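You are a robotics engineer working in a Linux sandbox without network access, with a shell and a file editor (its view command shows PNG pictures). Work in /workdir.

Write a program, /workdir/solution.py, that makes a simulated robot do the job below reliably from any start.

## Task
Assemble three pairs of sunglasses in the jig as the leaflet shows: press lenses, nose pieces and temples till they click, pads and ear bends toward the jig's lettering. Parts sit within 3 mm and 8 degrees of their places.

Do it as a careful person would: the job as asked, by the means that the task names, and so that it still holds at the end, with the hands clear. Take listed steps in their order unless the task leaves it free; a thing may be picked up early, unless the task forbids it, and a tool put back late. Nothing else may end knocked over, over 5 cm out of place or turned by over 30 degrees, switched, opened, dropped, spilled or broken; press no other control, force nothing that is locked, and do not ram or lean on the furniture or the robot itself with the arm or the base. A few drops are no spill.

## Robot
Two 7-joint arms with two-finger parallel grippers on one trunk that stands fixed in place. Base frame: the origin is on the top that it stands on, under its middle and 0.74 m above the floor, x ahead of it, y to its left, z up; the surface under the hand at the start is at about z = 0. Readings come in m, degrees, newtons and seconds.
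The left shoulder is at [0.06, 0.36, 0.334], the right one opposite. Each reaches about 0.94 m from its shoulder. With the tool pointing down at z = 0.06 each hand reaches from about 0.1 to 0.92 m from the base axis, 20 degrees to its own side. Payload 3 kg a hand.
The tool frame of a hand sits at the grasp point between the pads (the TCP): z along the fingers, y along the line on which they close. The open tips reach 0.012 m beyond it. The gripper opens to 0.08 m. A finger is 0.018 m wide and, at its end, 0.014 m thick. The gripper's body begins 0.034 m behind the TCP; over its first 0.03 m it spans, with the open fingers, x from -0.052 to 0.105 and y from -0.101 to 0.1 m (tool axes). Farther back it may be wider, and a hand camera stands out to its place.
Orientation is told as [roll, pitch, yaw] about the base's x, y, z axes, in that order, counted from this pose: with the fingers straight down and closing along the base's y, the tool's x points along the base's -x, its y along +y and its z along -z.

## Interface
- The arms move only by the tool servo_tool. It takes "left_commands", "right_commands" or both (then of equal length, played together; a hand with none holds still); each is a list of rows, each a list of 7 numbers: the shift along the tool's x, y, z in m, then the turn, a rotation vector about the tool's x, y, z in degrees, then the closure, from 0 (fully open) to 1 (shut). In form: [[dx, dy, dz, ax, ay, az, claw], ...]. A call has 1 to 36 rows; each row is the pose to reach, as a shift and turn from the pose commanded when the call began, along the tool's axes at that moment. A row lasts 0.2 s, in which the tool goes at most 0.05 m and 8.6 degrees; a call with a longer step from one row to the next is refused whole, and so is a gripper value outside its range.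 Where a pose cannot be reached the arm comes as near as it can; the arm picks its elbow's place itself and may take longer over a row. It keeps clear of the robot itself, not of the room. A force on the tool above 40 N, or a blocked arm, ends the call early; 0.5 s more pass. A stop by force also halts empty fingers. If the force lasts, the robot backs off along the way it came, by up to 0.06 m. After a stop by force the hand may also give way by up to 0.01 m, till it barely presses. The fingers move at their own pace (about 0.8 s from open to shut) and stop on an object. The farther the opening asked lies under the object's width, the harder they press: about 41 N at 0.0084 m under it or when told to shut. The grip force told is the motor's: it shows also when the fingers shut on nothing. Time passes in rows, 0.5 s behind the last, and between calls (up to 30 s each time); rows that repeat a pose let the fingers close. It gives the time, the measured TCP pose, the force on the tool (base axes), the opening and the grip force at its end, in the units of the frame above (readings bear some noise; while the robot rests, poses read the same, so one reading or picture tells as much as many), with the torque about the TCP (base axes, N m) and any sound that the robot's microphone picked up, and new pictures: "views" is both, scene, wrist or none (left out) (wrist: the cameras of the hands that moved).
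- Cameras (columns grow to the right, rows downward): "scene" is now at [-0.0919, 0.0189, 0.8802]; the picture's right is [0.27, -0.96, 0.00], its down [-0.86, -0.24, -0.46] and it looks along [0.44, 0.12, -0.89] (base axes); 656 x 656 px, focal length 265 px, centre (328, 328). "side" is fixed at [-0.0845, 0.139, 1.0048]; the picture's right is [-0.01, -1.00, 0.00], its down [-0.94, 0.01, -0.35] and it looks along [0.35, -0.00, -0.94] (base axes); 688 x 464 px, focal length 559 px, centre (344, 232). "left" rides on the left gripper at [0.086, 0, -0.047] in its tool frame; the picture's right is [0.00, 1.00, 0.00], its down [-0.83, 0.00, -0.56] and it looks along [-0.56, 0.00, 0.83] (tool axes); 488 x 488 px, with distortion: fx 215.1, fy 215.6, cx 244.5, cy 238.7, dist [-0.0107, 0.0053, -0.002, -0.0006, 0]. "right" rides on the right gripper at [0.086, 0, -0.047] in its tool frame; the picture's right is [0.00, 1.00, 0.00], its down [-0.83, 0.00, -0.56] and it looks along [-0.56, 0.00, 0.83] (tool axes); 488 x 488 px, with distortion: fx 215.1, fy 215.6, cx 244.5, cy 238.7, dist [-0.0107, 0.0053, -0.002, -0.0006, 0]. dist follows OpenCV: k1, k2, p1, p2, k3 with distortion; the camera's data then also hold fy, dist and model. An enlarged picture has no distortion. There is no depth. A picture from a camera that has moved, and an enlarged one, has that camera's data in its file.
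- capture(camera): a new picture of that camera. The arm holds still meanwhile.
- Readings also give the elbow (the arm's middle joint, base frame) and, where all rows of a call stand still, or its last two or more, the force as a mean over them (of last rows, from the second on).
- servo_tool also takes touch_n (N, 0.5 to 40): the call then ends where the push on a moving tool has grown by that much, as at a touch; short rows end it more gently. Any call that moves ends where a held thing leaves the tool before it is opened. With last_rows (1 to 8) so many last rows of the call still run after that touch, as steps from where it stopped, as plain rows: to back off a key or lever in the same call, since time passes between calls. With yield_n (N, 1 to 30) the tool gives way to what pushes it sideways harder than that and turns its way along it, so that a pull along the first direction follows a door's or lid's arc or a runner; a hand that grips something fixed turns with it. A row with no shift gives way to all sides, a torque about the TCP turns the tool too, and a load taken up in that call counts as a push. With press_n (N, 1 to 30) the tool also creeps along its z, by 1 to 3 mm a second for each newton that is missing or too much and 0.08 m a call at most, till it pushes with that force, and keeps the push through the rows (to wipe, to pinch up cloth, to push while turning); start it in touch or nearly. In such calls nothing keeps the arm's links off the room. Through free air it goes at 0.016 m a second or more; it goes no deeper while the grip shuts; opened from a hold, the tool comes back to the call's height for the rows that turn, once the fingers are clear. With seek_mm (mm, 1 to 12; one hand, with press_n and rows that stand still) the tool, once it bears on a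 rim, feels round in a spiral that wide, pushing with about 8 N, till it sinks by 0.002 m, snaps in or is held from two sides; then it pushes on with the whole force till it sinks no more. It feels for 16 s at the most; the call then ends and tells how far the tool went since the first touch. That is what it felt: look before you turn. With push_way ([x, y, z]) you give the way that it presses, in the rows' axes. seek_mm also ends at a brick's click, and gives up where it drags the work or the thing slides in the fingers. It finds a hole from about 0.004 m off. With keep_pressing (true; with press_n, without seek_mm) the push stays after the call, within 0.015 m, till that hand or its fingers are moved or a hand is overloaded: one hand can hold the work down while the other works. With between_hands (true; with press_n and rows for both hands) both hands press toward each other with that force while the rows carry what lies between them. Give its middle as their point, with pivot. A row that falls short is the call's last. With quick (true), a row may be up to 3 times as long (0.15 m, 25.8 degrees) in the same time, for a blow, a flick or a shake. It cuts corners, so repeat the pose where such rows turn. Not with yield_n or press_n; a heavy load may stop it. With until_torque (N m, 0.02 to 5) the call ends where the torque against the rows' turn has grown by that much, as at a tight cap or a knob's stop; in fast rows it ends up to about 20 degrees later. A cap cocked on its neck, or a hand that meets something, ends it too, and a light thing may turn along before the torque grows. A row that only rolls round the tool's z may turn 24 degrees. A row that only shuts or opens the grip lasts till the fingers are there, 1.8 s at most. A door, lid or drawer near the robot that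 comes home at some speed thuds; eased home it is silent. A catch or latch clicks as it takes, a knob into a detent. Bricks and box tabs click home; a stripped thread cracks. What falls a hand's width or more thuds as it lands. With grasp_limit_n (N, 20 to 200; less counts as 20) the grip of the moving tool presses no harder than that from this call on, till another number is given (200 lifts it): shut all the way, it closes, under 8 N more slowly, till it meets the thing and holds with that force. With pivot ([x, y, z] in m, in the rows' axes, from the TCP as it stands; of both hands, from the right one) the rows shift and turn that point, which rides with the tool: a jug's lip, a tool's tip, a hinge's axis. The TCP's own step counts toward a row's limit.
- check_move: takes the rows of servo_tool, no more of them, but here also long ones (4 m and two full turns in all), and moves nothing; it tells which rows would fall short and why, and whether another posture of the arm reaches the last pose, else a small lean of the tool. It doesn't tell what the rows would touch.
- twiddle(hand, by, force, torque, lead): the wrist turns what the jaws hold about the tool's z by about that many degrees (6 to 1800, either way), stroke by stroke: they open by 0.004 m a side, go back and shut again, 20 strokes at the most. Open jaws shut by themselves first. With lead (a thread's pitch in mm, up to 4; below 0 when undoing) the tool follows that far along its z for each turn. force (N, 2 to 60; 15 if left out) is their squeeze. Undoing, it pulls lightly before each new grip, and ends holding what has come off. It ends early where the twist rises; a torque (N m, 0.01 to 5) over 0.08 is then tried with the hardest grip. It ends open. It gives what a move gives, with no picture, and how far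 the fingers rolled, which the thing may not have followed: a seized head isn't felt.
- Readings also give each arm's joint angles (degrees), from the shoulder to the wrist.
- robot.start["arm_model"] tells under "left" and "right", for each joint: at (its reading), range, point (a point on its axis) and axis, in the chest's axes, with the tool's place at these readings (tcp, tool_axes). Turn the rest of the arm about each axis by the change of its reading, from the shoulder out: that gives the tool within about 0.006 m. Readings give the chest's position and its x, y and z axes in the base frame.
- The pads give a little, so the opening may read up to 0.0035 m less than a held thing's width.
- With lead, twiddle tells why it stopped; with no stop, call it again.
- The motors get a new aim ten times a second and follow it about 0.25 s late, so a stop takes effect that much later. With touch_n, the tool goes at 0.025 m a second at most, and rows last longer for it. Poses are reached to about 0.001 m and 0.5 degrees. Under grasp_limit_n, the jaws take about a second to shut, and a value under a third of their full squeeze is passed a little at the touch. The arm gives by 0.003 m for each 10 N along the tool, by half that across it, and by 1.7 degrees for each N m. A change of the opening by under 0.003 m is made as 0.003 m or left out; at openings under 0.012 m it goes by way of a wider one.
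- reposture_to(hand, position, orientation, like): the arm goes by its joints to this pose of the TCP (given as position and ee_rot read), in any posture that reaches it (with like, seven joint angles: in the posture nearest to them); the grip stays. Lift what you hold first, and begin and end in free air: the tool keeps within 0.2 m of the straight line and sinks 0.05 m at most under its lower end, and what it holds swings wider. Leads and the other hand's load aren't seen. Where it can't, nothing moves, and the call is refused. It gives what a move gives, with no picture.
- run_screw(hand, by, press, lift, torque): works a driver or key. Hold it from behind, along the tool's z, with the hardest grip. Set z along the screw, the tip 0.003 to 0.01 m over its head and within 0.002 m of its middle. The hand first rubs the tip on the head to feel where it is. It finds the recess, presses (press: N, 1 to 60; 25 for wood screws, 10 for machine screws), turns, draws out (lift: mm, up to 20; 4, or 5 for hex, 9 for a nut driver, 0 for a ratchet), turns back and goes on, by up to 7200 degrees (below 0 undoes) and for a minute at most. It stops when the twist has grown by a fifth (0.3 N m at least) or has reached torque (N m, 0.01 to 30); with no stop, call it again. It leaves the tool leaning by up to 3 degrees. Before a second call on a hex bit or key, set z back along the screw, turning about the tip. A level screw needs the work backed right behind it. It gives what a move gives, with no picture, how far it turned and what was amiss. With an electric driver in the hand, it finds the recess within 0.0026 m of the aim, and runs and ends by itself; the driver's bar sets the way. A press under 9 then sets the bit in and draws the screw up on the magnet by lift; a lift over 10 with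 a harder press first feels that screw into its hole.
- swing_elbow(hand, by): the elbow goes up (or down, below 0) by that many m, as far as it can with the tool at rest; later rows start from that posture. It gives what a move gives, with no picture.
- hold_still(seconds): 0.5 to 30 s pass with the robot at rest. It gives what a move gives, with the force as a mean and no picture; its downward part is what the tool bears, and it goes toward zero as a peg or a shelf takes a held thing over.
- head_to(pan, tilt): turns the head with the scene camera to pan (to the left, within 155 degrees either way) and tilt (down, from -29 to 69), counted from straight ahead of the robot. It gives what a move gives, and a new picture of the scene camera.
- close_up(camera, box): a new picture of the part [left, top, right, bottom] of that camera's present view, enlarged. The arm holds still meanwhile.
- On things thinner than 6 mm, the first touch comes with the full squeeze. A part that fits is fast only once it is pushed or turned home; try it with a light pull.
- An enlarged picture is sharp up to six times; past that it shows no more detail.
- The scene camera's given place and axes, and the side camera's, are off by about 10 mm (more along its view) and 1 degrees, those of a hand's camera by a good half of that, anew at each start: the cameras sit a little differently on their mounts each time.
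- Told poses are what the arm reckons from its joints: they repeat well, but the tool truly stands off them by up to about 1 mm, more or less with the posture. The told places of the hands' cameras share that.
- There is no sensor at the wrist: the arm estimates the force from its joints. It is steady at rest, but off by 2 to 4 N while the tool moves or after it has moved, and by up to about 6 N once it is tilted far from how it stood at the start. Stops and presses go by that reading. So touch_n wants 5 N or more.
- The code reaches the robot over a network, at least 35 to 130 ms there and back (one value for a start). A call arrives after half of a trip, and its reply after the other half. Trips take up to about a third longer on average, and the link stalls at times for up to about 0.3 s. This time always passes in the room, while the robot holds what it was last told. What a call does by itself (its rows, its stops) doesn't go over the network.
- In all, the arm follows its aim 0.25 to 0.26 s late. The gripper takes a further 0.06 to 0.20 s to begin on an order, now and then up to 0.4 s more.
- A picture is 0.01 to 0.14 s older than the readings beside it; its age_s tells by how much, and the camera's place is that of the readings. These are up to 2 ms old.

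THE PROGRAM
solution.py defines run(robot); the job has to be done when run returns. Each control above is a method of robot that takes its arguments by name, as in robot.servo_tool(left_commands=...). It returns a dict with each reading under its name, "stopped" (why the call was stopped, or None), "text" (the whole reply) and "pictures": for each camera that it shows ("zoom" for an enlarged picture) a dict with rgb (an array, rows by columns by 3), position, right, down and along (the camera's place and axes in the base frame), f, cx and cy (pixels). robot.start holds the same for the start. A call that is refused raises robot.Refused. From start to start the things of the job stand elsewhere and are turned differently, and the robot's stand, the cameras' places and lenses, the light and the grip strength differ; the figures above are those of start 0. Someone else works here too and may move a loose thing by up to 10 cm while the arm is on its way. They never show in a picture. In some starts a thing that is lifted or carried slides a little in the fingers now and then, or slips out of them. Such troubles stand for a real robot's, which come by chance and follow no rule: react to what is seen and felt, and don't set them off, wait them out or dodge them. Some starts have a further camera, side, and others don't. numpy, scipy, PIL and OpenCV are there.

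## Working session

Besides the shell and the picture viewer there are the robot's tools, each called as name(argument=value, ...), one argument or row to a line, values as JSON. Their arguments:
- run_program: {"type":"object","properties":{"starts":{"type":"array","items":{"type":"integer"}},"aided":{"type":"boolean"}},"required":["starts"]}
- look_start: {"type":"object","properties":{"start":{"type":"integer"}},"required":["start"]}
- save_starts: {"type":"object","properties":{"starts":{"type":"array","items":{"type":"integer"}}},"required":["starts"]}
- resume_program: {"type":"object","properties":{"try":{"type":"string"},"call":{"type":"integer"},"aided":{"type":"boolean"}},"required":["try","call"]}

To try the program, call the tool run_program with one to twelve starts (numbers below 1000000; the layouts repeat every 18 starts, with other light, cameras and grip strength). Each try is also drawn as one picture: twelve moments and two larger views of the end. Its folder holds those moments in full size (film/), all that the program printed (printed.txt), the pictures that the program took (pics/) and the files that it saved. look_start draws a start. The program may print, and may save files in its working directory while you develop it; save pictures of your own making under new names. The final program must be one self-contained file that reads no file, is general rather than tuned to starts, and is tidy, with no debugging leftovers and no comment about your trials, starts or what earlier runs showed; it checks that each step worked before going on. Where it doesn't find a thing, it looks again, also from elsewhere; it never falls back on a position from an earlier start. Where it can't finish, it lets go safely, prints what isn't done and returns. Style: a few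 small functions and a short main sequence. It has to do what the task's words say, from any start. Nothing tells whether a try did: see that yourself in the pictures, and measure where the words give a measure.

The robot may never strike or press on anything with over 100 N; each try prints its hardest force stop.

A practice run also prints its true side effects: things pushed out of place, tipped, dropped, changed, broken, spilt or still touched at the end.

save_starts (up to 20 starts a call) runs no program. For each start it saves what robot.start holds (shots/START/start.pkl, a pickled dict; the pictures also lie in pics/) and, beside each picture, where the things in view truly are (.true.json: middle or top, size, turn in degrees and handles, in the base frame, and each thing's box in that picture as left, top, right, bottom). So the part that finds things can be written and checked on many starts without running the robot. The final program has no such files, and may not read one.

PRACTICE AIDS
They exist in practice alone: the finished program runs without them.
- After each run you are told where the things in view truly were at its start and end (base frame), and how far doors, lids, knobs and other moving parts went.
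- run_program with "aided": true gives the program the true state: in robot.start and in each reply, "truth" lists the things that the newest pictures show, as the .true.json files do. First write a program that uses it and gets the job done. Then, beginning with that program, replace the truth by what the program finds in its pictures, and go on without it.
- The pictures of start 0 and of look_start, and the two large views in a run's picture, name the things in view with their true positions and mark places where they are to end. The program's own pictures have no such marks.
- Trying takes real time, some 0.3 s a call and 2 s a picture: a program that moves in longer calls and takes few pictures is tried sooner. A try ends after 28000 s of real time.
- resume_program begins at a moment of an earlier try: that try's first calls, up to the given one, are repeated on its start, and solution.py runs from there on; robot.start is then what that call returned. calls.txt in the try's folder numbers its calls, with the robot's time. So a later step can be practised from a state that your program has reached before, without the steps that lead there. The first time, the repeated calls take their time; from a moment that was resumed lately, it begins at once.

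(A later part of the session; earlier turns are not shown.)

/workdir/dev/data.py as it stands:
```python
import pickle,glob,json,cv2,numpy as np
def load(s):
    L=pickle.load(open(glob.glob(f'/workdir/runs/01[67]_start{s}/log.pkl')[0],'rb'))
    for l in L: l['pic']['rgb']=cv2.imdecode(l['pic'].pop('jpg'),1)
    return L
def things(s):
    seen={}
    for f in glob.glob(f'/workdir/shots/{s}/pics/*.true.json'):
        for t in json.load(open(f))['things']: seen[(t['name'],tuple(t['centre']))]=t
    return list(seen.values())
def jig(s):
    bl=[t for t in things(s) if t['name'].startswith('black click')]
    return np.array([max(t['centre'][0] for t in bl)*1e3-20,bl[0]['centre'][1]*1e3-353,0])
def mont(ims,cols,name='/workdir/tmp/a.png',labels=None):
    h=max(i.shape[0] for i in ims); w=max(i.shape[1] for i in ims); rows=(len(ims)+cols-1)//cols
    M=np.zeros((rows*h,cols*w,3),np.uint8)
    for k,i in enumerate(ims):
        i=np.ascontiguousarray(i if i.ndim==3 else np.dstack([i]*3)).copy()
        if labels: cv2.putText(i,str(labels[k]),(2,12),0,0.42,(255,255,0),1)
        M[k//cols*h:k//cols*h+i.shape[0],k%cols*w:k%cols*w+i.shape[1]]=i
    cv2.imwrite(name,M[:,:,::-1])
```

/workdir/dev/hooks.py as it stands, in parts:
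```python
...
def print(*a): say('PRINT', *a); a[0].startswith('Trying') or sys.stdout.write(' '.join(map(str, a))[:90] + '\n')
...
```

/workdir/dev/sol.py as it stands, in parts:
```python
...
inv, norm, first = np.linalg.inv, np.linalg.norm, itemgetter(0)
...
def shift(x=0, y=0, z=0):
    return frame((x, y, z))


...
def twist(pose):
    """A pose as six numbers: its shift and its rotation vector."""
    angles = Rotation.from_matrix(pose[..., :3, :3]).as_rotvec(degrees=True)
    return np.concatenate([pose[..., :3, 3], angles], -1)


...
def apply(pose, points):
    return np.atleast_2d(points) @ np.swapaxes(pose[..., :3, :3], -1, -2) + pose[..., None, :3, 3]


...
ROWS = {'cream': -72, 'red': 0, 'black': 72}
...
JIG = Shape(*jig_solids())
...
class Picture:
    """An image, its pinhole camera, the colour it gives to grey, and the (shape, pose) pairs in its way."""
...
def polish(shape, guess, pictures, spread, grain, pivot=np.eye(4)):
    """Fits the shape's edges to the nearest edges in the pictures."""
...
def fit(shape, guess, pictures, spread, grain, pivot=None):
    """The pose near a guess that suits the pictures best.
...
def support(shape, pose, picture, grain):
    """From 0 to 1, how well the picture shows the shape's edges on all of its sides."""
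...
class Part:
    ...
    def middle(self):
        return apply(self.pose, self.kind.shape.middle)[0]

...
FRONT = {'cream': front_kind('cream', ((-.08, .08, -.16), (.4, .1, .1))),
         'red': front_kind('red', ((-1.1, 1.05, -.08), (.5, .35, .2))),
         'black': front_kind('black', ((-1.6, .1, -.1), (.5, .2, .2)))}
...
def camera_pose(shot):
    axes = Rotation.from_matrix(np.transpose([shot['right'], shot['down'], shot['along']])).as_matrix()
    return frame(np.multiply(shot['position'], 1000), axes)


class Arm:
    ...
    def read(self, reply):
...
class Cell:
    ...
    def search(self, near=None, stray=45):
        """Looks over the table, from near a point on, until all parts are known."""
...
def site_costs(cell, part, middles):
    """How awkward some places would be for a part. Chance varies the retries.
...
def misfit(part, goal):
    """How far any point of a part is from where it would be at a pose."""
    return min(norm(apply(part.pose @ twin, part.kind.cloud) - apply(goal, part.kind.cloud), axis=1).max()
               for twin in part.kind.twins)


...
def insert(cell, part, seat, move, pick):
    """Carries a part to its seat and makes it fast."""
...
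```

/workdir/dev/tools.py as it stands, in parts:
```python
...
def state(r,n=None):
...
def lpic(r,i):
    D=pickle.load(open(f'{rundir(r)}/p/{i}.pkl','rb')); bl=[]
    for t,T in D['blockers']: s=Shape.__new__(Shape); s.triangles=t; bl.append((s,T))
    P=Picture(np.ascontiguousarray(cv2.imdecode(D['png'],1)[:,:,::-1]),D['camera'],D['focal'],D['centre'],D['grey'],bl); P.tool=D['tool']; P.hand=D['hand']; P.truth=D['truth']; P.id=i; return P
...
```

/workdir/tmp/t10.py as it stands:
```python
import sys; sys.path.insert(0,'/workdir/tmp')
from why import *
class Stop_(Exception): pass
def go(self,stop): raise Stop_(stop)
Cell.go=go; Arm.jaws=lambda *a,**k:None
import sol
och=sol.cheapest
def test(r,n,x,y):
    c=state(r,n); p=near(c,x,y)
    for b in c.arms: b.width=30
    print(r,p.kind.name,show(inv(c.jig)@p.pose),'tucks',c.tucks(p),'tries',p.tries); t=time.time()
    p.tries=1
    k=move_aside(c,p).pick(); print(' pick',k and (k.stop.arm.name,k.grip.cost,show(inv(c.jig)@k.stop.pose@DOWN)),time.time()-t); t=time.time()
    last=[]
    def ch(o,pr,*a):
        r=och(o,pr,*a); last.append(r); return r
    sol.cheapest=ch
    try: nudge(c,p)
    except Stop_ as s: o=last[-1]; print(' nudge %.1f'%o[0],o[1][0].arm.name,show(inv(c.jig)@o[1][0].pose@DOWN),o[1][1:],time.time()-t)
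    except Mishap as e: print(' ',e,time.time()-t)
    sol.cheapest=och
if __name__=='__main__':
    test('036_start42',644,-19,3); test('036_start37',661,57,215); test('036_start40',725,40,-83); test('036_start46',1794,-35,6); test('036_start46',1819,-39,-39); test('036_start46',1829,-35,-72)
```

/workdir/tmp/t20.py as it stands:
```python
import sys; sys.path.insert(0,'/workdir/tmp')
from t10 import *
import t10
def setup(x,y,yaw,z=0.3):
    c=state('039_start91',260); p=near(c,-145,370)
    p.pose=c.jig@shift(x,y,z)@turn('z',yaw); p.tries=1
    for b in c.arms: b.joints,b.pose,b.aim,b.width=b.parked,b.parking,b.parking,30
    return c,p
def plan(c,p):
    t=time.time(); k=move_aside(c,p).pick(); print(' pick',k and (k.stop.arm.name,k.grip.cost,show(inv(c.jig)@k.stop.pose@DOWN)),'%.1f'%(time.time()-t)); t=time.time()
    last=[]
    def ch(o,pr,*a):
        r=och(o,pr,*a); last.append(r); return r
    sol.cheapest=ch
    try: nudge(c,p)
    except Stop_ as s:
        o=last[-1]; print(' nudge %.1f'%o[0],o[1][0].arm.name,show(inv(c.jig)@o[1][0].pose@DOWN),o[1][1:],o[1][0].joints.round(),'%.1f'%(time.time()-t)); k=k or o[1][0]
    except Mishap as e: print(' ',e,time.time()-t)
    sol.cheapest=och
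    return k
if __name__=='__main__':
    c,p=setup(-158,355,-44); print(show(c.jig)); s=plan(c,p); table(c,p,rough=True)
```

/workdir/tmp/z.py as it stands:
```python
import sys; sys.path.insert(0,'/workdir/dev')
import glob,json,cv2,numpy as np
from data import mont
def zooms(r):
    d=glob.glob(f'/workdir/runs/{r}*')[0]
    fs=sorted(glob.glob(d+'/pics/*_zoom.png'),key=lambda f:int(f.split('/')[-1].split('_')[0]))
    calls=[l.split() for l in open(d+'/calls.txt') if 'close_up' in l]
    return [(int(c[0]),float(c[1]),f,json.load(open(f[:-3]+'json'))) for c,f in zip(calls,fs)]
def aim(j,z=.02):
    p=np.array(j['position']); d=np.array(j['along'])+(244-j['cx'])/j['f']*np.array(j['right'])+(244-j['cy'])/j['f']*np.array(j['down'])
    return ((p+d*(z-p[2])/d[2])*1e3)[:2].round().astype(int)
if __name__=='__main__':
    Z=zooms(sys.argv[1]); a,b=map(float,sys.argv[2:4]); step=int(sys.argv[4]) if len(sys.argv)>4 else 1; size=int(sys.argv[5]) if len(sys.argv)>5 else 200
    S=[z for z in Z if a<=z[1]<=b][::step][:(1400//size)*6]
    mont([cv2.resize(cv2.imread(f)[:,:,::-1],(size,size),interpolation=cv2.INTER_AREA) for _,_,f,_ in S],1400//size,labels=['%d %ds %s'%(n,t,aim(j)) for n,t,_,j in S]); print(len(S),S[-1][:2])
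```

View /workdir/tmp/a.png

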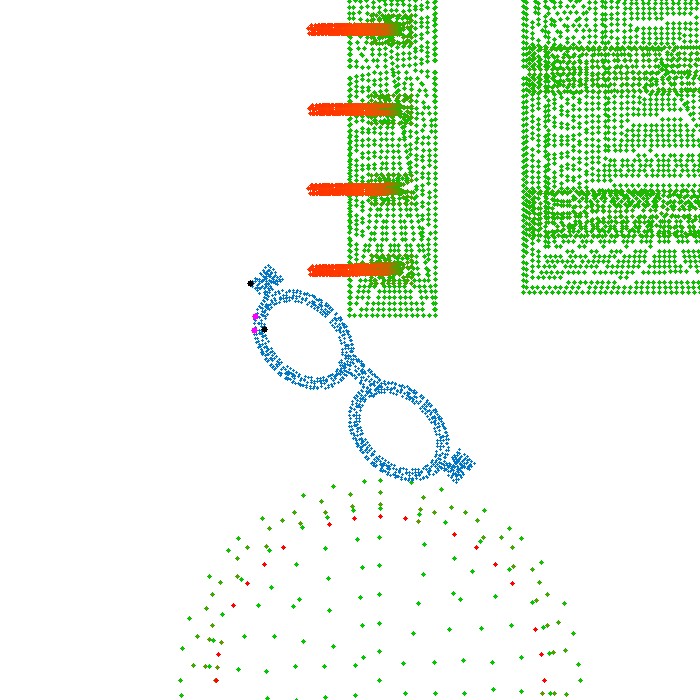

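```bash
cd /workdir; cat src/30_vision.py | sed -n 1,245p
```

```text
# ---------------------------------------------------------------- vision

TRAITS = np.array([[1 / 3, 1, 0], [1 / 3, -1, -1], [1 / 3, 0, 1]], np.float32)


class Picture:
    """An image, its pinhole camera, the colour it gives to grey, and the (shape, pose) pairs in its way."""

    def __init__(self, image, camera, focal, centre, grey=160, blockers=()):
        self.image, self.camera, self.focal, self.centre = image, camera, focal, centre
        self.grey, self.blockers = grey, blockers

    def project(self, points):
        local = (points - place(self.camera)) @ self.camera[:3, :3]
        return local[..., :2] / np.maximum(local[..., 2:], 1) * self.focal + self.centre

    def shows(self, points):
        pixels = self.project(points)
        seen = ((pixels > 3) & (pixels < np.array(self.image.shape[1::-1]) - 4)).all(1)
        for shape, pose in self.blockers:
            seen &= ~shape.hides(apply(inv(pose), points), place(inv(pose) @ self.camera))
        return seen

    def around(self, point, radius, grain):
        """The part round a point, turned to face it and resampled to a grain in mm a pixel."""
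        sight = point - place(self.camera)
        right = unit(np.cross(self.camera[:3, 1], sight))
        axes = np.c_[right, np.cross(unit(sight), right), unit(sight)]
        return self.warped(axes, norm(sight) / grain, np.full(2, radius / grain), np.full(2, int(2 * radius / grain)))

    def warped(self, axes, focal, centre, size):
        """The view from the same place with other axes and another lens."""
        def lens(f, c):
            return np.array([[f, 0, c[0]], [0, f, c[1]], [0, 0, 1]])
        fine = int(np.clip(np.ceil(self.focal / focal), 1, 6))
        mapping = lens(focal * fine, (centre + .5) * fine - .5) @ axes.T @ self.camera[:3, :3]
        image = cv2.warpPerspective(self.image, mapping @ inv(lens(self.focal, self.centre)), tuple(size * fine),
                                    flags=cv2.INTER_LINEAR, borderMode=cv2.BORDER_REPLICATE)
        image = cv2.resize(image, tuple(size), interpolation=cv2.INTER_AREA)
        return Picture(image, frame(place(self.camera), axes), focal, centre, self.grey)

    def from_above(self, point, size, grain):
        """A map of the level square round a point, in which things keep their size wherever they lie."""
        sight = (point - place(self.camera)) @ DOWN[:3, :3] / grain
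        return self.warped(DOWN[:3, :3], sight[2], size / 2 - sight[:2], np.full(2, size))

    def tones(self):
        return cv2.GaussianBlur(np.sqrt(self.image.astype(np.float32)), (0, 0), 0.9)

    def edge_field(self):
        """For each pixel a complex number: how surely an edge runs there, at twice the angle of its normal."""
        tones = self.tones()
        slope = cv2.Sobel(tones, cv2.CV_32F, 1, 0, scale=1 / 8) + 1j * cv2.Sobel(tones, cv2.CV_32F, 0, 1, scale=1 / 8)
        field = (slope ** 2).sum(2)
        strength = np.sqrt(np.abs(field))
        return field / (strength + 1e-6) / (strength + 0.3)


def sample(image, pixels):
    rows, columns = (np.clip(pixels[..., k] + .5, 0, image.shape[1 - k] - 1).astype(int) for k in (1, 0))
    return image[rows, columns]


def seen_outline(shape, pose, picture, count):
    points, along = shape.outline(place(inv(pose) @ picture.camera), count)
    seen = picture.shows(apply(pose, points))
    return points[seen], along[seen]


def edge_pixels(picture, poses, points, along):
    """Where edge points fall in the picture, and their normals there as complex numbers."""
    pixels = picture.project(apply(poses, points))
    tangent = (picture.project(apply(poses, points + along / 10)) - pixels) @ (1, 1j)
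    return pixels, 1j * tangent / (np.abs(tangent) + 1e-9)


def doubt(pose, picture, spread):
    """The covariance of a pose from its spread along and about its axes, and along the line of sight."""
    sight = np.r_[unit(place(inv(pose) @ picture.camera)), 0, 0, 0] * spread[6]
    return np.diag(np.square(spread[:6])) + np.outer(sight, sight)


def climb(shape, guess, pictures, spread, grains, pivot):
    """Improves a rough pose by drawing many round it and following those that best lie on edges."""
    centred = guess @ pivot
    mean, scatter = np.zeros(6), doubt(centred, pictures[0], spread)
    prior, margin = inv(scatter), 2.5 * np.trace(scatter[:3, :3]) ** .5
    pose = guess
    for grain in grains:
        views = []
        for picture in pictures:
            patch = picture.around(apply(pose, shape.middle)[0], 1.1 * shape.radius + margin, grain)
            views.append((patch, patch.edge_field(), seen_outline(shape, pose, picture, 200)))
        for _ in range(4):
            steps = rng.multivariate_normal(mean, scatter, 200)
            poses = centred @ untwist(steps) @ inv(pivot)
            scores = -0.002 * (steps @ prior * steps).sum(1)
            for patch, field, outline in views:
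                pixels, normals = edge_pixels(patch, poses, *outline)
                scores += (sample(field, pixels) * normals.conj() ** 2).real.sum(1) / 150 / len(views)
            best = steps[np.argsort(-scores)[:16]]
            mean, scatter = best.mean(0), 0.7 * np.cov(best.T) + 0.3 * scatter
        pose = centred @ untwist(mean) @ inv(pivot)
    return pose


def nearest_edges(tones, pixels, normals, reach):
    """Along each normal, the distance to the likeliest edge within about reach pixels, and a weight for it."""
    steps = np.arange(-2 * reach - 2, 2 * reach + 2.1, .5)
    line = (pixels @ (1, 1j))[:, None] + normals[:, None] * steps
    values = cv2.remap(tones, line.real.astype(np.float32), line.imag.astype(np.float32), cv2.INTER_CUBIC,
                       borderMode=cv2.BORDER_REPLICATE)
    slope = norm(values[:, 2:] - values[:, :-2], axis=2)
    before, here, after, steps = slope[:, :-2], slope[:, 1:-1], slope[:, 2:], steps[2:-2]
    merit = (here >= before) * (here > after) * np.minimum(here, .6) * np.exp(-(steps / reach) ** 2 / 2)
    best = np.arange(len(merit)), merit.argmax(1)
    nudge = (before - after)[best] / np.minimum((before - 2 * here + after)[best], -1e-9) / 4
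    return steps[best[1]] + np.clip(nudge, -.5, .5), np.clip((merit[best] - .06) / .3, 0, 1)


def polish(shape, guess, pictures, spread, grain, pivot=np.eye(4)):
    """Fits the shape's edges to the nearest edges in the pictures."""
    centred = guess @ pivot
    patches = [picture.around(apply(guess, shape.middle)[0], 1.15 * shape.radius + 5, grain) for picture in pictures]
    tones = [patch.tones() for patch in patches]
    step, prior = np.zeros(6), 3 * inv(doubt(centred, pictures[0], spread))
    for reach in (3, 2.5, 2, 1.5, 1.5):
        poses = centred @ untwist(step + np.eye(7, 6, -1) / 100) @ inv(pivot)
        table = np.zeros((0, 8))
        for picture, patch, tone in zip(pictures, patches, tones):
            pixels, normals = edge_pixels(patch, poses, *seen_outline(shape, poses[0], picture, 400))
            if normals.size:
                slopes = ((pixels[1:] - pixels[0]) @ (1, 1j) * normals[0].conj()).real * 100
                edges = nearest_edges(tone, pixels[0], normals[0], reach)
                table = np.vstack([table, np.column_stack([*slopes, *edges])])
        slopes, gaps, weights, change = table[:, :6], table[:, 6], table[:, 7], np.zeros(6)
        for _ in range(6):
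            trust = weights / (1 + (2 * (gaps - slopes @ change) / reach) ** 2)
            change = np.linalg.solve(slopes.T * trust @ slopes + prior, slopes.T * trust @ gaps - prior @ step)
        step += change
    return centred @ untwist(step) @ inv(pivot)


def fit(shape, guess, pictures, spread, grain, pivot=None):
    """The pose near a guess that suits the pictures best.

    The spread counts in the frame of a pivot, or else at the shape's middle along the base's axes."""
    pivot = frame(shape.middle, guess[:3, :3].T) if pivot is None else pivot
    rough = climb(shape, guess, pictures, spread, (4 * grain, 2.5 * grain, 1.5 * grain), pivot)
    return polish(shape, rough, pictures, spread, grain, pivot)


def support(shape, pose, picture, grain):
    """From 0 to 1, how well the picture shows the shape's edges on all of its sides."""
    patch = picture.around(apply(pose, shape.middle)[0], 1.15 * shape.radius + 5, grain)
    pixels, normals = edge_pixels(patch, pose, *seen_outline(shape, pose, picture, 400))
    if len(pixels) < 30:
        return 0
    gaps, weights = nearest_edges(patch.tones(), pixels, normals, 1.5)
    found = weights / (1 + gaps ** 2) * (np.cos(np.angle(sample(patch.edge_field(), pixels) / normals ** 2)) > .6)
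    outward = normals * np.sign(((pixels - patch.centre) @ (1, 1j) / normals).real)
    sides = (np.angle(outward) / np.pi * 3 + 3).astype(int) % 6
    counts = np.bincount(sides)
    return np.exp(np.average(np.log(np.bincount(sides, found) / (counts + 1e-9) + .02), weights=np.minimum(counts, 12)))


def solve_mount(jig, jig_views, finger_views):
    """The error in a camera's told place, and the jig's pose, from (told camera, fitted pose) pairs."""
    def gaps(view, pose, mount, marks):
        camera, seen = view
        a, b = apply(inv(camera) @ seen, marks), apply(inv(camera @ mount) @ pose, marks)
        return ((a[:, :2] / a[:, 2:] - b[:, :2] / b[:, 2:]) * a[:, 2:]).ravel()

    def residuals(x):
        mount, pose = untwist(x[:6]), jig @ untwist([*x[6:9], 0, 0, x[9]])
        pads = np.vstack([rectangle(0, 0, z, 9, 25) for z in (-5, 12)])
        return np.concatenate([*[gaps(view, pose, mount, rectangle(0, 0, 10, 110, 90)) for view in jig_views],
                               *[4 * gaps(view, np.eye(4), mount, pads) for view in finger_views],
                               x[:6] * np.repeat([.03, .3], 3)])

    x = least_squares(residuals, np.zeros(10), loss='soft_l1', f_scale=.4).x
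    return untwist(x[:6]), jig @ untwist([*x[6:9], 0, 0, x[9]])


def skin_colours(shape, pose, picture, count=150):
    points = apply(pose, shape.skin(place(inv(pose) @ picture.camera), count))
    return sample(picture.image, picture.project(points[picture.shows(points)]))


def traits(colours, grey):
    """The logarithms of brightness, redness and blueness."""
    return np.log(colours / grey + .03).astype(np.float32) @ TRAITS


def likeness(colours, grey, tint):
    """How well colours suit a tint, which is a mean and a spread of their traits."""
    return np.exp(-(((traits(colours, grey) - tint[0]) / tint[1]) ** 2).sum(-1) / 2).astype(np.float32)


def silhouette(picture, tint):
    """A picture of only those patches that have a tint's hue, without the edges that show through them."""
    found = traits(cv2.GaussianBlur(picture.image, (0, 0), .7), picture.grey)
    hue = found @ (0, 1, 1j) / complex(*tint[0][1:])
    darkness = tint[0][0] - found[..., 0]
    share = np.clip([3 * hue.real - .6, 2 - np.abs(np.angle(hue)) / .45, 3 + 4 * darkness], 0, 1).prod(0)
    image = 160 * np.exp(share[..., None] * (tint[0] @ inv(TRAITS)))
    return Picture(image.astype(np.uint8), picture.camera, picture.focal, picture.centre, 160, picture.blockers)


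def bow(picture, pose, half_width):
    """The thickness of a thin thing seen along a pose's x, and how far its middle bows toward the pose's -z."""
    across, up = np.meshgrid(np.linspace(-1, 1, 25), np.arange(-9, 9.1, .25))
    tones = sample(picture.tones(), picture.project(apply(pose, np.stack([0 * up, across * half_width, up], -1))))
    cover = np.clip(norm(tones - np.linspace(tones[0], tones[-1], len(tones)), axis=2) / 2 - .4, 1e-6, 1)
    return cover.sum(0).mean() / 4, np.polyfit(across[0], (cover * up).sum(0) / cover.sum(0), 2)[0]


def correlate(spectrum, pixels, values):
    """The mean of a map times the values at some pixels, for every shift of those pixels."""
    template = np.zeros(spectrum.shape, np.complex64)
    columns, rows = np.round(pixels - len(spectrum) / 2).astype(int).T
    np.add.at(template, (rows, columns), values / len(pixels))
    return spectrum * fft.fft2(template).conj()


def matches(shape, tint, attitudes, picture, point, reach, grain):
    """Rough poses within reach of a point, from the best match of outline and colour on."""
    size = fft.next_fast_len(int(2 * (reach + 1.3 * shape.radius) / grain))
    view = picture.from_above(point, size, grain)
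    edges = fft.fft2(view.edge_field().astype(np.complex64))
    colour = fft.fft2(likeness(view.image, picture.grey, tint))
    surround = correlate(colour, view.project(oval(*point, shape.radius, shape.radius)), -.4)
    poses, scores = frame(point) @ np.array(attitudes) @ shift(*-shape.middle), []
    for pose in poses:
        eye = place(inv(pose) @ view.camera)
        pixels, normals = edge_pixels(view, pose, *shape.outline(eye, int(12 * shape.radius / grain)))
        inside = correlate(colour, view.project(apply(pose, shape.skin(eye, 100))), .6)
        scores.append(fft.ifft2(correlate(edges, pixels, normals ** 2) + inside + surround).real)
    best, choice = np.max(scores, 0), np.argmax(scores, 0)
    rows, columns = np.nonzero(best == cv2.dilate(best, np.ones((9, 9))))
    offsets = np.c_[size / 2 - columns, rows - size / 2, 0 * rows] * grain
    return [frame(offsets[k]) @ poses[choice[rows[k], columns[k]]] for k in np.argsort(-best[rows, columns])
            if np.abs(offsets[k]).max() <= reach]
```

```bash
cd /workdir; sed -n 60,167p src/20_shapes.py
```

```text
    def hides(self, points, eye):
        """Tells which points lie behind this shape as seen from the eye."""
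        rays = self.triangles - eye
        rays = rays[np.linalg.det(rays) < -1e-6]
        sight = points - eye
        weights = inv(rays.transpose(0, 2, 1)).astype(np.float32) @ sight.T.astype(np.float32)
        return ((weights.min(1) > -1e-6) & (weights.sum(1) > 1 + 0.2 / norm(sight, axis=1))).any(0)

    def outline(self, eye, count):
        """Points on the creases and contours that the eye sees, and the edges' directions there."""
        start, end, left, right = self.edges.transpose(1, 0, 2)
        facing = [((eye - start) * normal).sum(1) > 0 for normal in (left, right)]
        seen = (facing[0] != facing[1]) | (facing[0] & ((left * right).sum(1) < 0.8))
        start, along = start[seen], (end - start)[seen]
        lengths = np.r_[0, np.cumsum(norm(along, axis=1))]
        marks = (np.arange(count) + 0.5) / count * lengths[-1]
        k = np.searchsorted(lengths, marks) - 1
        points = start[k] + unit(along[k]) * (marks - lengths[k])[:, None]
        seen = ~self.hides(points, eye)
        return points[seen], unit(along[k])[seen]

    def skin(self, eye, count):
        """Points on the faces that the eye sees, evenly spread over its view."""
        views = np.maximum(-np.linalg.det(self.triangles - eye), 0)
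        k = np.searchsorted(np.cumsum(views), (np.arange(count) + 0.5) / count * views.sum())
        points = (self.triangles[k] * rng.dirichlet((2, 2, 2), count)[:, :, None]).sum(1)
        return points[~self.hides(points, eye)]


def front_shape(lens):
    """Face down on z = 0, brow toward +x."""
    rim = [(3.2, 0), (4, 1.1), (4, 5.5), (3.3, 6.4), (1.5, 6.4), (.3, 4.7), (.3, 2.6), (-1.3, 2.6), (-1.3, 0), (3.2, 0)]
    socket = [(0, 6.5, 5), (12.4, 6.5, 5), (12.4, 4.55, 3.05), (10.9, 3.15, 1.65), (3, 3.15, 1.65)]
    return Shape(*[[oval(0, y, z, *lens, offset) for offset, z in rim] for y in (-33, 33)],
                 *[solid([rectangle(8, y, *level) for level in socket]) for y in (-66.5, 66.5)],
                 box(4, 12, -12, 12, 1.5, 5.4), solid(lathe(8, 0, [(1.8, 4), (1.8, 9.8), (.9, 10.8)], 12)))


def lens_shape(lens):
    """The lower side of its edge on z = 0, bulging downward."""
    half_x, half_y, power = lens
    levels = [(.01, -1.9), (.6, -1.25), (1, 0), (1, 2), (.6, .75), (.01, .1)]
    return Shape([oval(0, 0, z, half_x * size, half_y * size, power) for size, z in levels])


def nose_shape():
    """The middle of its hub at the origin, pads toward -x."""
    hub = lathe(0, 0, [(5.5, -4.8), (5.5, 4.8), (3.2, 4.8), (2, 3.6), (2, -3.6), (3.2, -4.8), (5.5, -4.8)])
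    pad = [(-4.8, .6), (-4.2, 0), (4.2, 0), (4.8, .6)]
    return Shape(hub, *[apply(turn('z', -17.6 * side),
                              solid([oval(-10.2, 3.6 * side, z, 7.1 - cut, 1.72 - cut, 8, 0, 16) for z, cut in pad]))
                        for side in (-1, 1)])


def temple_shape():
    """Upright, its shoulder at the origin, the ear bend toward -x."""
    shaft = [(0, 0, 4.8), (0, 24, 4.8), (0, 60, 3.45), (0, 88, 3), (-4, 101, 3.4), (-12.5, 116, 4.6),
             (-25, 133, 5.4), (-30, 138.2, 2.6)]
    return Shape(solid([rectangle(x, 0, z, half, 2) for x, z, half in shaft]), box(-5.2, 5.2, -2.3, 2.3, 3.2, 6.4),
                 solid([rectangle(0, 0, z, 3 - cut, 1.5 - cut) for z, cut in ((-6.6, .8), (-5.6, 0), (0, 0))]))


def finger_solids(opening):
    """Both fingers in the tool frame: pad, backing and shank."""
    tip = [(-5.5, 8.8), (8.7, 8.8), (10.6, 7.9), (12, 5.5)]
    sections = [[(z, half, inner, outer) for z, half in tip] for inner, outer in ((0, 9.5), (9.5, 14.5))]
    sections.append([(-37, 10.5, 17.8, 27), (-24, 10, 17.8, 26.7), (-5.5, 8.8, 8.4, 15.7)])
    return [solid([rectangle(0, side * (opening + inner + outer) / 2, z, half, (outer - inner) / 2)
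                   for z, half, inner, outer in section]) for section in sections for side in (-1, 1)]


def jig_solids():
    """The jig's plate with its three nests, its lettering toward -x."""
    solids, profile = [box(-117.4, 117.4, -97.4, 97.4, 0, 8)], ((8, 2.6), (17.4, 2.6), (20.4, 1.33))
    for row in ROWS.values():
        solids.append(box(row - 16, row + 18, -76, 76, 8, 13))
        for side in (-1, 1):
            end = shift(row + 8) @ turn('z', 90 - 90 * side)
            walls = [[rectangle(0, 77 - half, z, 12, half) for z, half in profile]]
            walls += [[rectangle(x * (12 - half), 68.2, z, half, 3.8) for z, half in profile] for x in (-1, 1)]
            solids += [apply(end, solid(rings)) for rings in walls + [lathe(0, 88, [(6, 8), (6, 8.5)])]]
    return solids


def tray_solids():
    """The trays and the temple rack beside the jig."""
    solids = [box(-111.5, 111.5, 130, 269, 0, 6), box(-111.5, 111.5, -323, -128, 0, 6), box(-123, 123, 313, 356, 0, 6)]
    for row in ROWS.values():
        solids += [box(row - 11, row + 11, 134, 266, 6, 18), box(row - 13, row + 13, -306, -282, 6, 12)]
        solids += [solid(lathe(row, y, [(11, 6), (11, 22)])) for y in (-160, -232)]
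    return solids


ROWS = {'cream': -72, 'red': 0, 'black': 72}
LENSES = {'cream': (17, 24, 2), 'red': (22.5, 22.5, 2), 'black': (19, 24, 3.9)}
RACK = [shift(x, 335, 12.5) @ turn('z', -90) @ turn('y', -3) for x in range(-100, 101, 40)]
JIG = Shape(*jig_solids())
NESTS = Shape(*[box(row - 10, row + 12, -55, 55, 12.9, 13) for row in ROWS.values()])
HOLDERS = Shape(*[box(x - 7, x + 7, 325, 345, 6, 32) for x in place(np.array(RACK))[:, 0]])
STATION = Shape(*jig_solids(), *tray_solids())
SHEET = Shape(solid([rectangle(0, 0, 0, 1, 215), rectangle(152, 0, 264, 1, 215)]))
LEAFLET = Shape(solid([rectangle(86, 0, 0, 87, 220), rectangle(163, 0, 268, 10, 220)]))
SURROUNDINGS = Shape(box(-140, 130, -700, -445, 0, 8), box(-115, 115, -700, -465, 0, 170),
                     box(130, 370, -900, -500, 0, 275), box(365, 366, -900, 610, 0, 1000),
                     box(-700, 365, 595, 596, 0, 1000))
```

```bash
cd /workdir; cat > tmp/t22.py <<'E'
import sys; sys.path.insert(0,'/workdir/tmp')
from why import *
from z import zooms
def judge(kind,goal,pics):
    out=[]
    for sp in ((1,1,1,.5,.5,.5,0),(2.5,2,1.5,2,2,2,0)):
        pose=fit(kind.shape,goal,pics,sp,kind.grain); out.append('mis %.1f sup %.2f %s'%(misfit(Part(kind,pose,0),goal),max(support(kind.shape,pose,p,kind.grain) for p in pics),twist(inv(goal)@pose).round(1).tolist()))
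    return out
J=shift(315,170,0)
def zpic(z,arm_mount):
    n,t,f,j=z; P=Picture(np.ascontiguousarray(cv2.imread(f)[:,:,::-1]),camera_pose(j),j['f'],np.array([j['cx'],j['cy']])-.5)
    pose=fit(JIG,J,[P],(4,4,4,1,1,1,3),.8); pose=polish(JIG,pose,[P],(10,10,10,3,3,3,0),.55); P.camera=J@inv(pose)@P.camera; return P
Z=zooms('043_start114'); D={z[0]:z for z in Z}; ns=[z[0] for z in Z]
for n in (773,1203,1592,1704,2456,2472):
    k=ns.index(n); pics=[zpic(Z[k+i],None) for i in ((0,1) if n!=1704 else (-1,0))]
    print(n,judge(FRONT['black'],J@shift(72,0,13),pics))
import re
for d in sorted(glob.glob('/workdir/runs/04[012]_*/log.txt'))[:14]:
    r=d.split('/')[-2]; L=open(d).read().split('\n'); idx=[i for i,l in enumerate(L) if 'FRONTS' in l]
    if not idx: continue
    fits=[l for l in L[:idx[-1]] if ' fit ' in l and 'front' in l][-3:]; c=state(r)
    for l in fits:
        m=re.search(r'fit (\w+) front \[(\d+), (\d+)\]',l)
        if m: print(r,m[1],judge(FRONT[m[1]],c.jig@shift(ROWS[m[1]],0,13),[lpic(r,int(m[2])),lpic(r,int(m[3]))]))
E
python tmp/t22.py
```

```text
773 ['mis 0.5 sup 0.60 [-0.1, -0.2, -0.3, -0.0, -0.3, -0.2]', 'mis 0.5 sup 0.62 [-0.1, -0.2, -0.3, -0.1, -0.2, -0.2]']
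1203 ['mis 6.0 sup 0.52 [-3.1, 0.4, 1.9, 0.4, -0.6, 1.7]', 'mis 10.6 sup 0.61 [-3.8, 0.1, 3.1, 2.9, -1.4, 3.1]']
1592 ['mis 2.1 sup 0.38 [-1.3, -0.2, -0.7, 0.3, 0.0, -0.4]', 'mis 12.8 sup 0.66 [-5.2, -0.3, 2.9, 2.8, -1.8, 4.3]']
1704 ['mis 5.0 sup 0.32 [-3.5, -0.0, -1.1, -0.3, 0.2, 1.1]', 'mis 16.7 sup 0.58 [-7.1, -0.3, 2.6, 3.0, -1.7, 6.3]']
2456 ['mis 2.6 sup 0.23 [-1.7, 0.8, 0.7, 0.2, -0.2, -0.6]', 'mis 20.5 sup 0.57 [-9.8, 0.9, -0.4, 0.4, -0.1, 8.4]']
2472 ['mis 1.5 sup 0.25 [-0.1, 1.2, -0.3, -0.0, 0.2, -0.5]', 'mis 20.3 sup 0.59 [-9.8, 1.0, -0.3, -0.1, 0.2, 8.2]']Traceback (most recent call last):
  File "/workdir/tmp/t22.py", line 21, in <module>
    fits=[l for l in L[:idx[-1]] if ' fit ' in l and 'front' in l][-3:]; c=state(r)
                                                                           ~~~~~^^^
  File "/workdir/dev/tools.py", line 54, in state
    S=pickle.load(open(f'{d}/s/{n}.pkl','rb')); c=Cell(_Rob(pickle.load(open(d+'/start.pkl','rb')))); c.leaflet=S.get('leaflet',shift(160)); c.set_jig(S['jig'])
                                                                        ~~~~^^^^^^^^^^^^^^^^^^^^^
FileNotFoundError: [Errno 2] No such file or directory: '/workdir/runs/041_start77/start.pkl'
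```

```bash
cd /workdir; cat > tmp/t23.py <<'E'
import sys; sys.path.insert(0,'/workdir/tmp')
from why import *
import re,os
for d in sorted(glob.glob('/workdir/runs/0[34]*/log.txt'))[::-1][:45]:
    r=d.split('/')[-2]; L=open(d).read().split('\n'); idx=[i for i,l in enumerate(L) if 'FRONTS' in l]
    if not idx or not os.path.exists(d[:-7]+'start.pkl') or not os.path.exists(d[:-7]+'p'): continue
    c=state(r); out=[]
    for i in idx[-2:]:
      for l in [l for l in L[:i] if ' fit ' in l and 'front' in l][-3:]:
        m=re.search(r'fit (\w+) front \[(\d+), (\d+)\]',l)
        if m:
            k=FRONT[m[1]]; goal=c.jig@shift(ROWS[m[1]],0,13); pics=[lpic(r,int(m[2])),lpic(r,int(m[3]))]; o=[]
            for _ in range(2):
                pose=fit(k.shape,goal,pics,(2.5,2,1.5,2,2,2,0),k.grain); o.append((misfit(Part(k,pose,0),goal),max(support(k.shape,pose,p,k.grain) for p in pics)))
            out.append('%s%.1f/%.2f'%(m[1][0],*max(o)))
    print(r,*out,flush=True)
E
python tmp/t23.py
```

```text
039_start99 b3.7/0.54 c1.3/0.61 r1.6/0.68 b1.2/0.51 c2.7/0.47 r1.3/0.66
039_start96 r3.1/0.63 b2.8/0.54 c4.4/0.44 r3.3/0.63 b2.6/0.51 c0.3/0.52
039_start95 r0.8/0.62 c4.0/0.44 b1.4/0.49
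039_start91 r2.9/0.57 b4.4/0.51 c1.1/0.58
039_start89 b1.0/0.49 r1.6/0.53 c3.9/0.46
039_start88 b3.0/0.51 c0.7/0.52 r1.8/0.54
039_start86 b2.1/0.50 c2.0/0.50 r4.5/0.53
039_start85 r4.1/0.52 b4.1/0.45 c3.4/0.52
039_start83 r3.3/0.52 b2.4/0.49 c1.8/0.54
039_start103 r2.8/0.55 c1.2/0.59 b3.4/0.53 r2.2/0.59 c0.7/0.61 b3.6/0.55
039_start100 r1.8/0.63 c0.8/0.66 b1.4/0.56 r2.0/0.61 c1.7/0.56 b6.0/0.47
038_start87 b4.1/0.48 c1.6/0.47 r1.3/0.63
038_start84 r2.9/0.54 b2.9/0.50 c1.5/0.53
038_start82 r1.4/0.63 c0.8/0.55 b2.3/0.50
038_start81 b1.1/0.60 c2.0/0.60 r1.5/0.65 b1.2/0.58 c2.9/0.55 r3.0/0.57
038_start80 r1.1/0.57 c3.2/0.49 b3.8/0.44
038_start79 c1.6/0.63 r0.3/0.66 b0.8/0.62 c1.2/0.60 r3.1/0.62 b3.9/0.52
038_start78 c1.4/0.53 r0.8/0.57 b3.0/0.57
038_start76 c0.9/0.57 r0.8/0.66 b3.1/0.44
038_start75 r4.1/0.48 b2.9/0.49 c1.8/0.49
038_start74 r4.0/0.50 c1.6/0.53 b2.7/0.46
038_start72 r4.8/0.49 b2.0/0.49 c0.8/0.63
038_start59 b1.6/0.57 c1.7/0.60
037_start73
037_start71
037_start70
037_start67
037_start65
037_start59
037_start42
037_start40
037_start39
037_start38
037_start37
037_start36
```

```bash
cd /workdir; sed -i 's/o.append((misfit(Part(k,pose,0),goal),/o.append((norm((apply(pose,k.hull)-apply(goal,k.hull))[:,:2],axis=1).max(),/' tmp/t23.py; python tmp/t23.py | head -23
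```

```text
039_start99 b2.6/0.54 c1.3/0.61 r1.5/0.68 b0.7/0.51 c0.8/0.47 r1.2/0.66
039_start96 r2.0/0.63 b2.1/0.54 c2.7/0.44 r2.5/0.63 b2.2/0.51 c0.1/0.51
039_start95 r0.5/0.62 c1.4/0.44 b0.9/0.49
039_start91 r1.2/0.57 b1.8/0.51 c0.6/0.58
039_start89 b1.0/0.49 r1.5/0.53 c1.8/0.46
039_start88 b1.2/0.51 c0.4/0.52 r0.9/0.54
039_start86 b0.6/0.53 c0.5/0.50 r1.4/0.53
039_start85 r1.7/0.52 b1.5/0.55 c1.6/0.52
039_start83 r0.7/0.54 b1.9/0.54 c1.8/0.54
039_start103 r1.4/0.54 c0.3/0.59 b2.5/0.53 r1.2/0.60 c0.4/0.61 b2.7/0.55
039_start100 r0.8/0.64 c0.6/0.63 b1.0/0.56 r1.0/0.61 c0.8/0.56 b2.1/0.45
038_start87 b2.4/0.48 c1.6/0.47 r0.6/0.60
038_start84 r2.4/0.64 b1.0/0.52 c0.6/0.53
038_start82 r1.1/0.63 c0.8/0.55 b1.4/0.50
038_start81 b1.0/0.60 c0.8/0.59 r0.6/0.65 b0.4/0.58 c2.2/0.55 r2.3/0.57
038_start80 r0.4/0.57 c1.6/0.49 b2.3/0.44
038_start79 c1.4/0.63 r0.3/0.68 b0.6/0.62 c1.2/0.60 r1.4/0.62 b1.7/0.54
038_start78 c0.8/0.53 r0.8/0.57 b1.6/0.57
038_start76 c0.9/0.57 r0.8/0.66 b1.0/0.44
038_start75 r4.1/0.48 b2.2/0.49 c0.8/0.54
038_start74 r1.7/0.50 c1.6/0.53 b1.8/0.55
038_start72 r1.4/0.49 b1.2/0.52 c0.4/0.62
038_start59 b1.3/0.58 c1.6/0.60Traceback (most recent call last):
  File "/workdir/tmp/t23.py", line 16, in <module>
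    print(r,*out,flush=True)
    ~~~~~^^^^^^^^^^^^^^^^^^^
BrokenPipeError: [Errno 32] Broken pipe
Exception ignored on flushing sys.stdout:
BrokenPipeError: [Errno 32] Broken pipe
```

```bash
cd /workdir; cat > tmp/t23.py <<'E'
import sys; sys.path.insert(0,'/workdir/tmp')
from why import *
import re,os
for d in sorted(glob.glob('/workdir/runs/03[89]*/log.txt'))[::-1]:
    r=d.split('/')[-2]; L=open(d).read().split('\n'); idx=[i for i,l in enumerate(L) if 'FRONTS' in l]
    if not idx or not os.path.exists(d[:-7]+'start.pkl') or not os.path.exists(d[:-7]+'p'): continue
    c=state(r); out=[]
    for i in idx[-2:]:
      for l in [l for l in L[:i] if ' fit ' in l and 'front' in l][-3:]:
        m=re.search(r'fit (\w+) front \[(\d+), (\d+)\]',l)
        if m:
            k=FRONT[m[1]]; goal=c.jig@shift(ROWS[m[1]],0,13); pics=[lpic(r,int(m[2])),lpic(r,int(m[3]))]; o=[]
            for _ in range(2):
                poses=[fit(k.shape,goal,pics,sp,k.grain) for sp in ((1,1,1,.5,.5,.5,0),(2.5,2,1.5,2,2,2,0))]
                marks=[np.mean([support(k.shape,pose,p,k.grain) for p in pics]) for pose in poses]; b=np.argmax(np.multiply(marks,(1.1,1)))
                o.append((misfit(Part(k,poses[b],0),goal),marks[b],b))
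            out.append('%s%.1f/%.2f/%d'%(m[1][0],*max(o)))
    print(r,*out,flush=True)
E
python tmp/t23.py
```

```text
039_start99 b1.7/0.56/0 c1.3/0.60/0 r1.5/0.67/0 b1.2/0.49/0 c0.7/0.57/0 r1.2/0.67/0
039_start96 r3.2/0.55/1 b2.6/0.53/0 c2.6/0.45/0 r3.3/0.61/1 b3.7/0.49/1 c0.3/0.48/0
039_start95 r0.7/0.60/0 c0.5/0.53/0 b1.3/0.50/0
039_start91 r1.8/0.59/0 b1.6/0.50/0 c1.1/0.53/0
039_start89 b2.0/0.43/0 r1.5/0.54/0 c0.8/0.47/0
039_start88 b2.1/0.49/0 c0.6/0.53/0 r0.8/0.56/0
039_start86 b2.1/0.49/0 c1.7/0.49/0 r0.9/0.60/0
039_start85 r1.4/0.60/0 b1.5/0.50/0 c0.5/0.53/0
039_start83 r0.7/0.51/0 b1.9/0.51/0 c1.9/0.52/0
039_start103 r2.1/0.53/0 c1.1/0.58/0 b2.4/0.51/0 r1.0/0.56/0 c0.7/0.58/0 b2.9/0.50/0
039_start100 r1.6/0.62/0 c0.7/0.60/0 b1.5/0.52/0 r0.9/0.61/0 c1.5/0.56/0 b1.5/0.41/0
038_start87 b3.8/0.45/1 c1.0/0.51/1 r1.3/0.60/0
038_start84 r1.2/0.60/0 b2.8/0.45/0 c1.1/0.51/0
038_start82 r1.4/0.59/0 c0.9/0.54/0 b1.2/0.48/0
038_start81 b1.0/0.48/0 c2.0/0.57/0 r1.4/0.64/0 b0.9/0.47/0 c2.0/0.51/0 r2.7/0.55/1
038_start80 r1.0/0.55/0 c1.0/0.54/0 b2.2/0.43/0
038_start79 c1.5/0.52/0 r0.3/0.67/0 b0.7/0.59/0 c1.2/0.56/0 r1.2/0.62/0 b3.3/0.50/1
038_start78 c1.2/0.49/0 r0.9/0.57/0 b2.2/0.49/0
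038_start76 c1.0/0.44/0 r0.8/0.64/0 b0.9/0.49/0
038_start75 r1.0/0.53/0 b2.3/0.47/0 c1.1/0.46/0
038_start74 r2.0/0.48/0 c1.5/0.50/0 b1.9/0.50/0
038_start72 r1.2/0.61/0 b1.8/0.47/0 c0.8/0.57/0
038_start59 b1.5/0.56/0 c1.7/0.60/0
```

```bash
cd /workdir; cat dev/ed.py; cat tmp/modes.txt; ls shots | tr '\n' ' '; cat > tmp/t24.py <<'E'
import sys; sys.path.insert(0,'/workdir/tmp')
from t20 import *
c,p=setup(-138.5,355,-4); p.tries=0
ys=np.arange(480,220,-20)
print('     ',*['%5d'%y for y in ys])
for x in range(-100,-200,-15):
    m=apply(c.jig,np.array([(x,y,3) for y in ys],float)); print('%5d'%x,*['%5.1f'%v for v in site_costs(c,p,m)-3*(norm(m-p.middle(),axis=1)<80)])
for a in ((-138.5,355,-4),(-144,372,-12),(-151,382,-10),(-151,382,-25),(-160,373,-20)):
    c,p=setup(*a); print(a); plan(c,p)
E
python tmp/t24.py
```

```text
def sub(f,a,b,n=1):
    import glob
    f=glob.glob(f'/workdir/src/{f}*')[0] if '/' not in f else f
    s=open(f).read(); assert a in s,(f,a); open(f,'w').write(s.replace(a,b,n))
def between(f,a,b,new):
    import glob
    f=glob.glob(f'/workdir/src/{f}*')[0] if '/' not in f else f
    s=open(f).read(); i=s.index(a); j=s.index(b,i+1) if b else len(s); open(f,'w').write(s[:i]+new+s[j:])
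37 dropT
40 tossL
42 dropN
36 dropN
38 dropL
39 tossN
0 1 10 11 12 13 14 15 16 17 2 3 36 37 38 39 4 40 42 44 45 5 6 7 8 9         480   460   440   420   400   380   360   340   320   300   280   260   240
 -100   5.3   6.2   7.0   9.1  11.8  14.5  14.8  14.5  13.5  10.7   9.9   9.4   8.5
 -115   5.5   6.4   7.3   9.1  11.6  13.4  13.5  13.7  13.2  10.7   9.1   8.5   7.6
 -130   5.7   6.6   7.4   8.6  10.6  11.7  12.0  12.1  11.7  10.0   7.8   7.2   6.3
 -145   5.7   6.6   7.4   8.1   9.2  10.1  10.3  10.3  10.0   8.7   6.9   6.2   5.3
 -160   5.9   6.6   7.4   7.9   8.2   8.6   8.8   8.6   8.2   7.4   6.5   6.1   5.5
 -175   6.4   7.2   inf   inf   inf   inf   inf  10.6   inf   inf   inf   inf   inf
 -190   inf   inf   inf   inf   inf   inf   inf   inf   inf   inf   inf   inf   inf
(-138.5, 355, -4)
 pick ('right', 4.5, '[-135.3  285.7   19.5] [  0.  40. -94.]') 2.1
 nudge 23.8 right [-127.8  265.6   16.3] [ 0. -0. 30.] (array([-4.34, 24.62,  0.  ]), 0) [ 64.  43.  11.  98. -12.  40.  52.] 12.2
(-144, 372, -12)
 pick ('left', 3.5, '[-122.2  435.9   18.3] [   0.   -0. -102.]') 2.4
 nudge 23.9 left [-111.9  456.8   19.2] [ -0.  -0. -30.] (array([-12.5 , -21.65,   0.  ]), 0) [ -49.   13.   27.  157.  152.  -13. -205.] 8.4
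(-151, 382, -10)
 pick ('left', 3.5, '[-131.5  446.6   18.3] [ 0. -0. 80.]') 2.2
 nudge 20.7 left [-120.5  467.3   13.3] [ -0.  -0. -30.] (array([-22.5 , -38.97,   0.  ]), 0) [ -50.   14.   25.  157.  149.  -12. -205.] 1.7
(-151, 382, -25)
 pick ('left', 4.25, '[-114.8  440.7   19.4] [-0. 30. 65.]') 3.0
 nudge 26.9 left [-115.9  463.2   14.3] [  0. -15.  -0.] (array([ -4.34, -24.62,   0.  ]), 0) [ -21.    3.   -1.  169.  136.    8. -158.] 16.1
(-160, 373, -20)
 pick ('left', 5.0, '[-158.1  422.7   14.7] [ 0.  40.  47.8]') 2.2
 nudge 24.8 left [-135.2  457.1   22.2] [ -0.  -0. -30.] (array([ -4.34, -24.62,   0.  ]), 0) [ -56.   11.   32.  161.  150.  -12. -205.] 3.1
```

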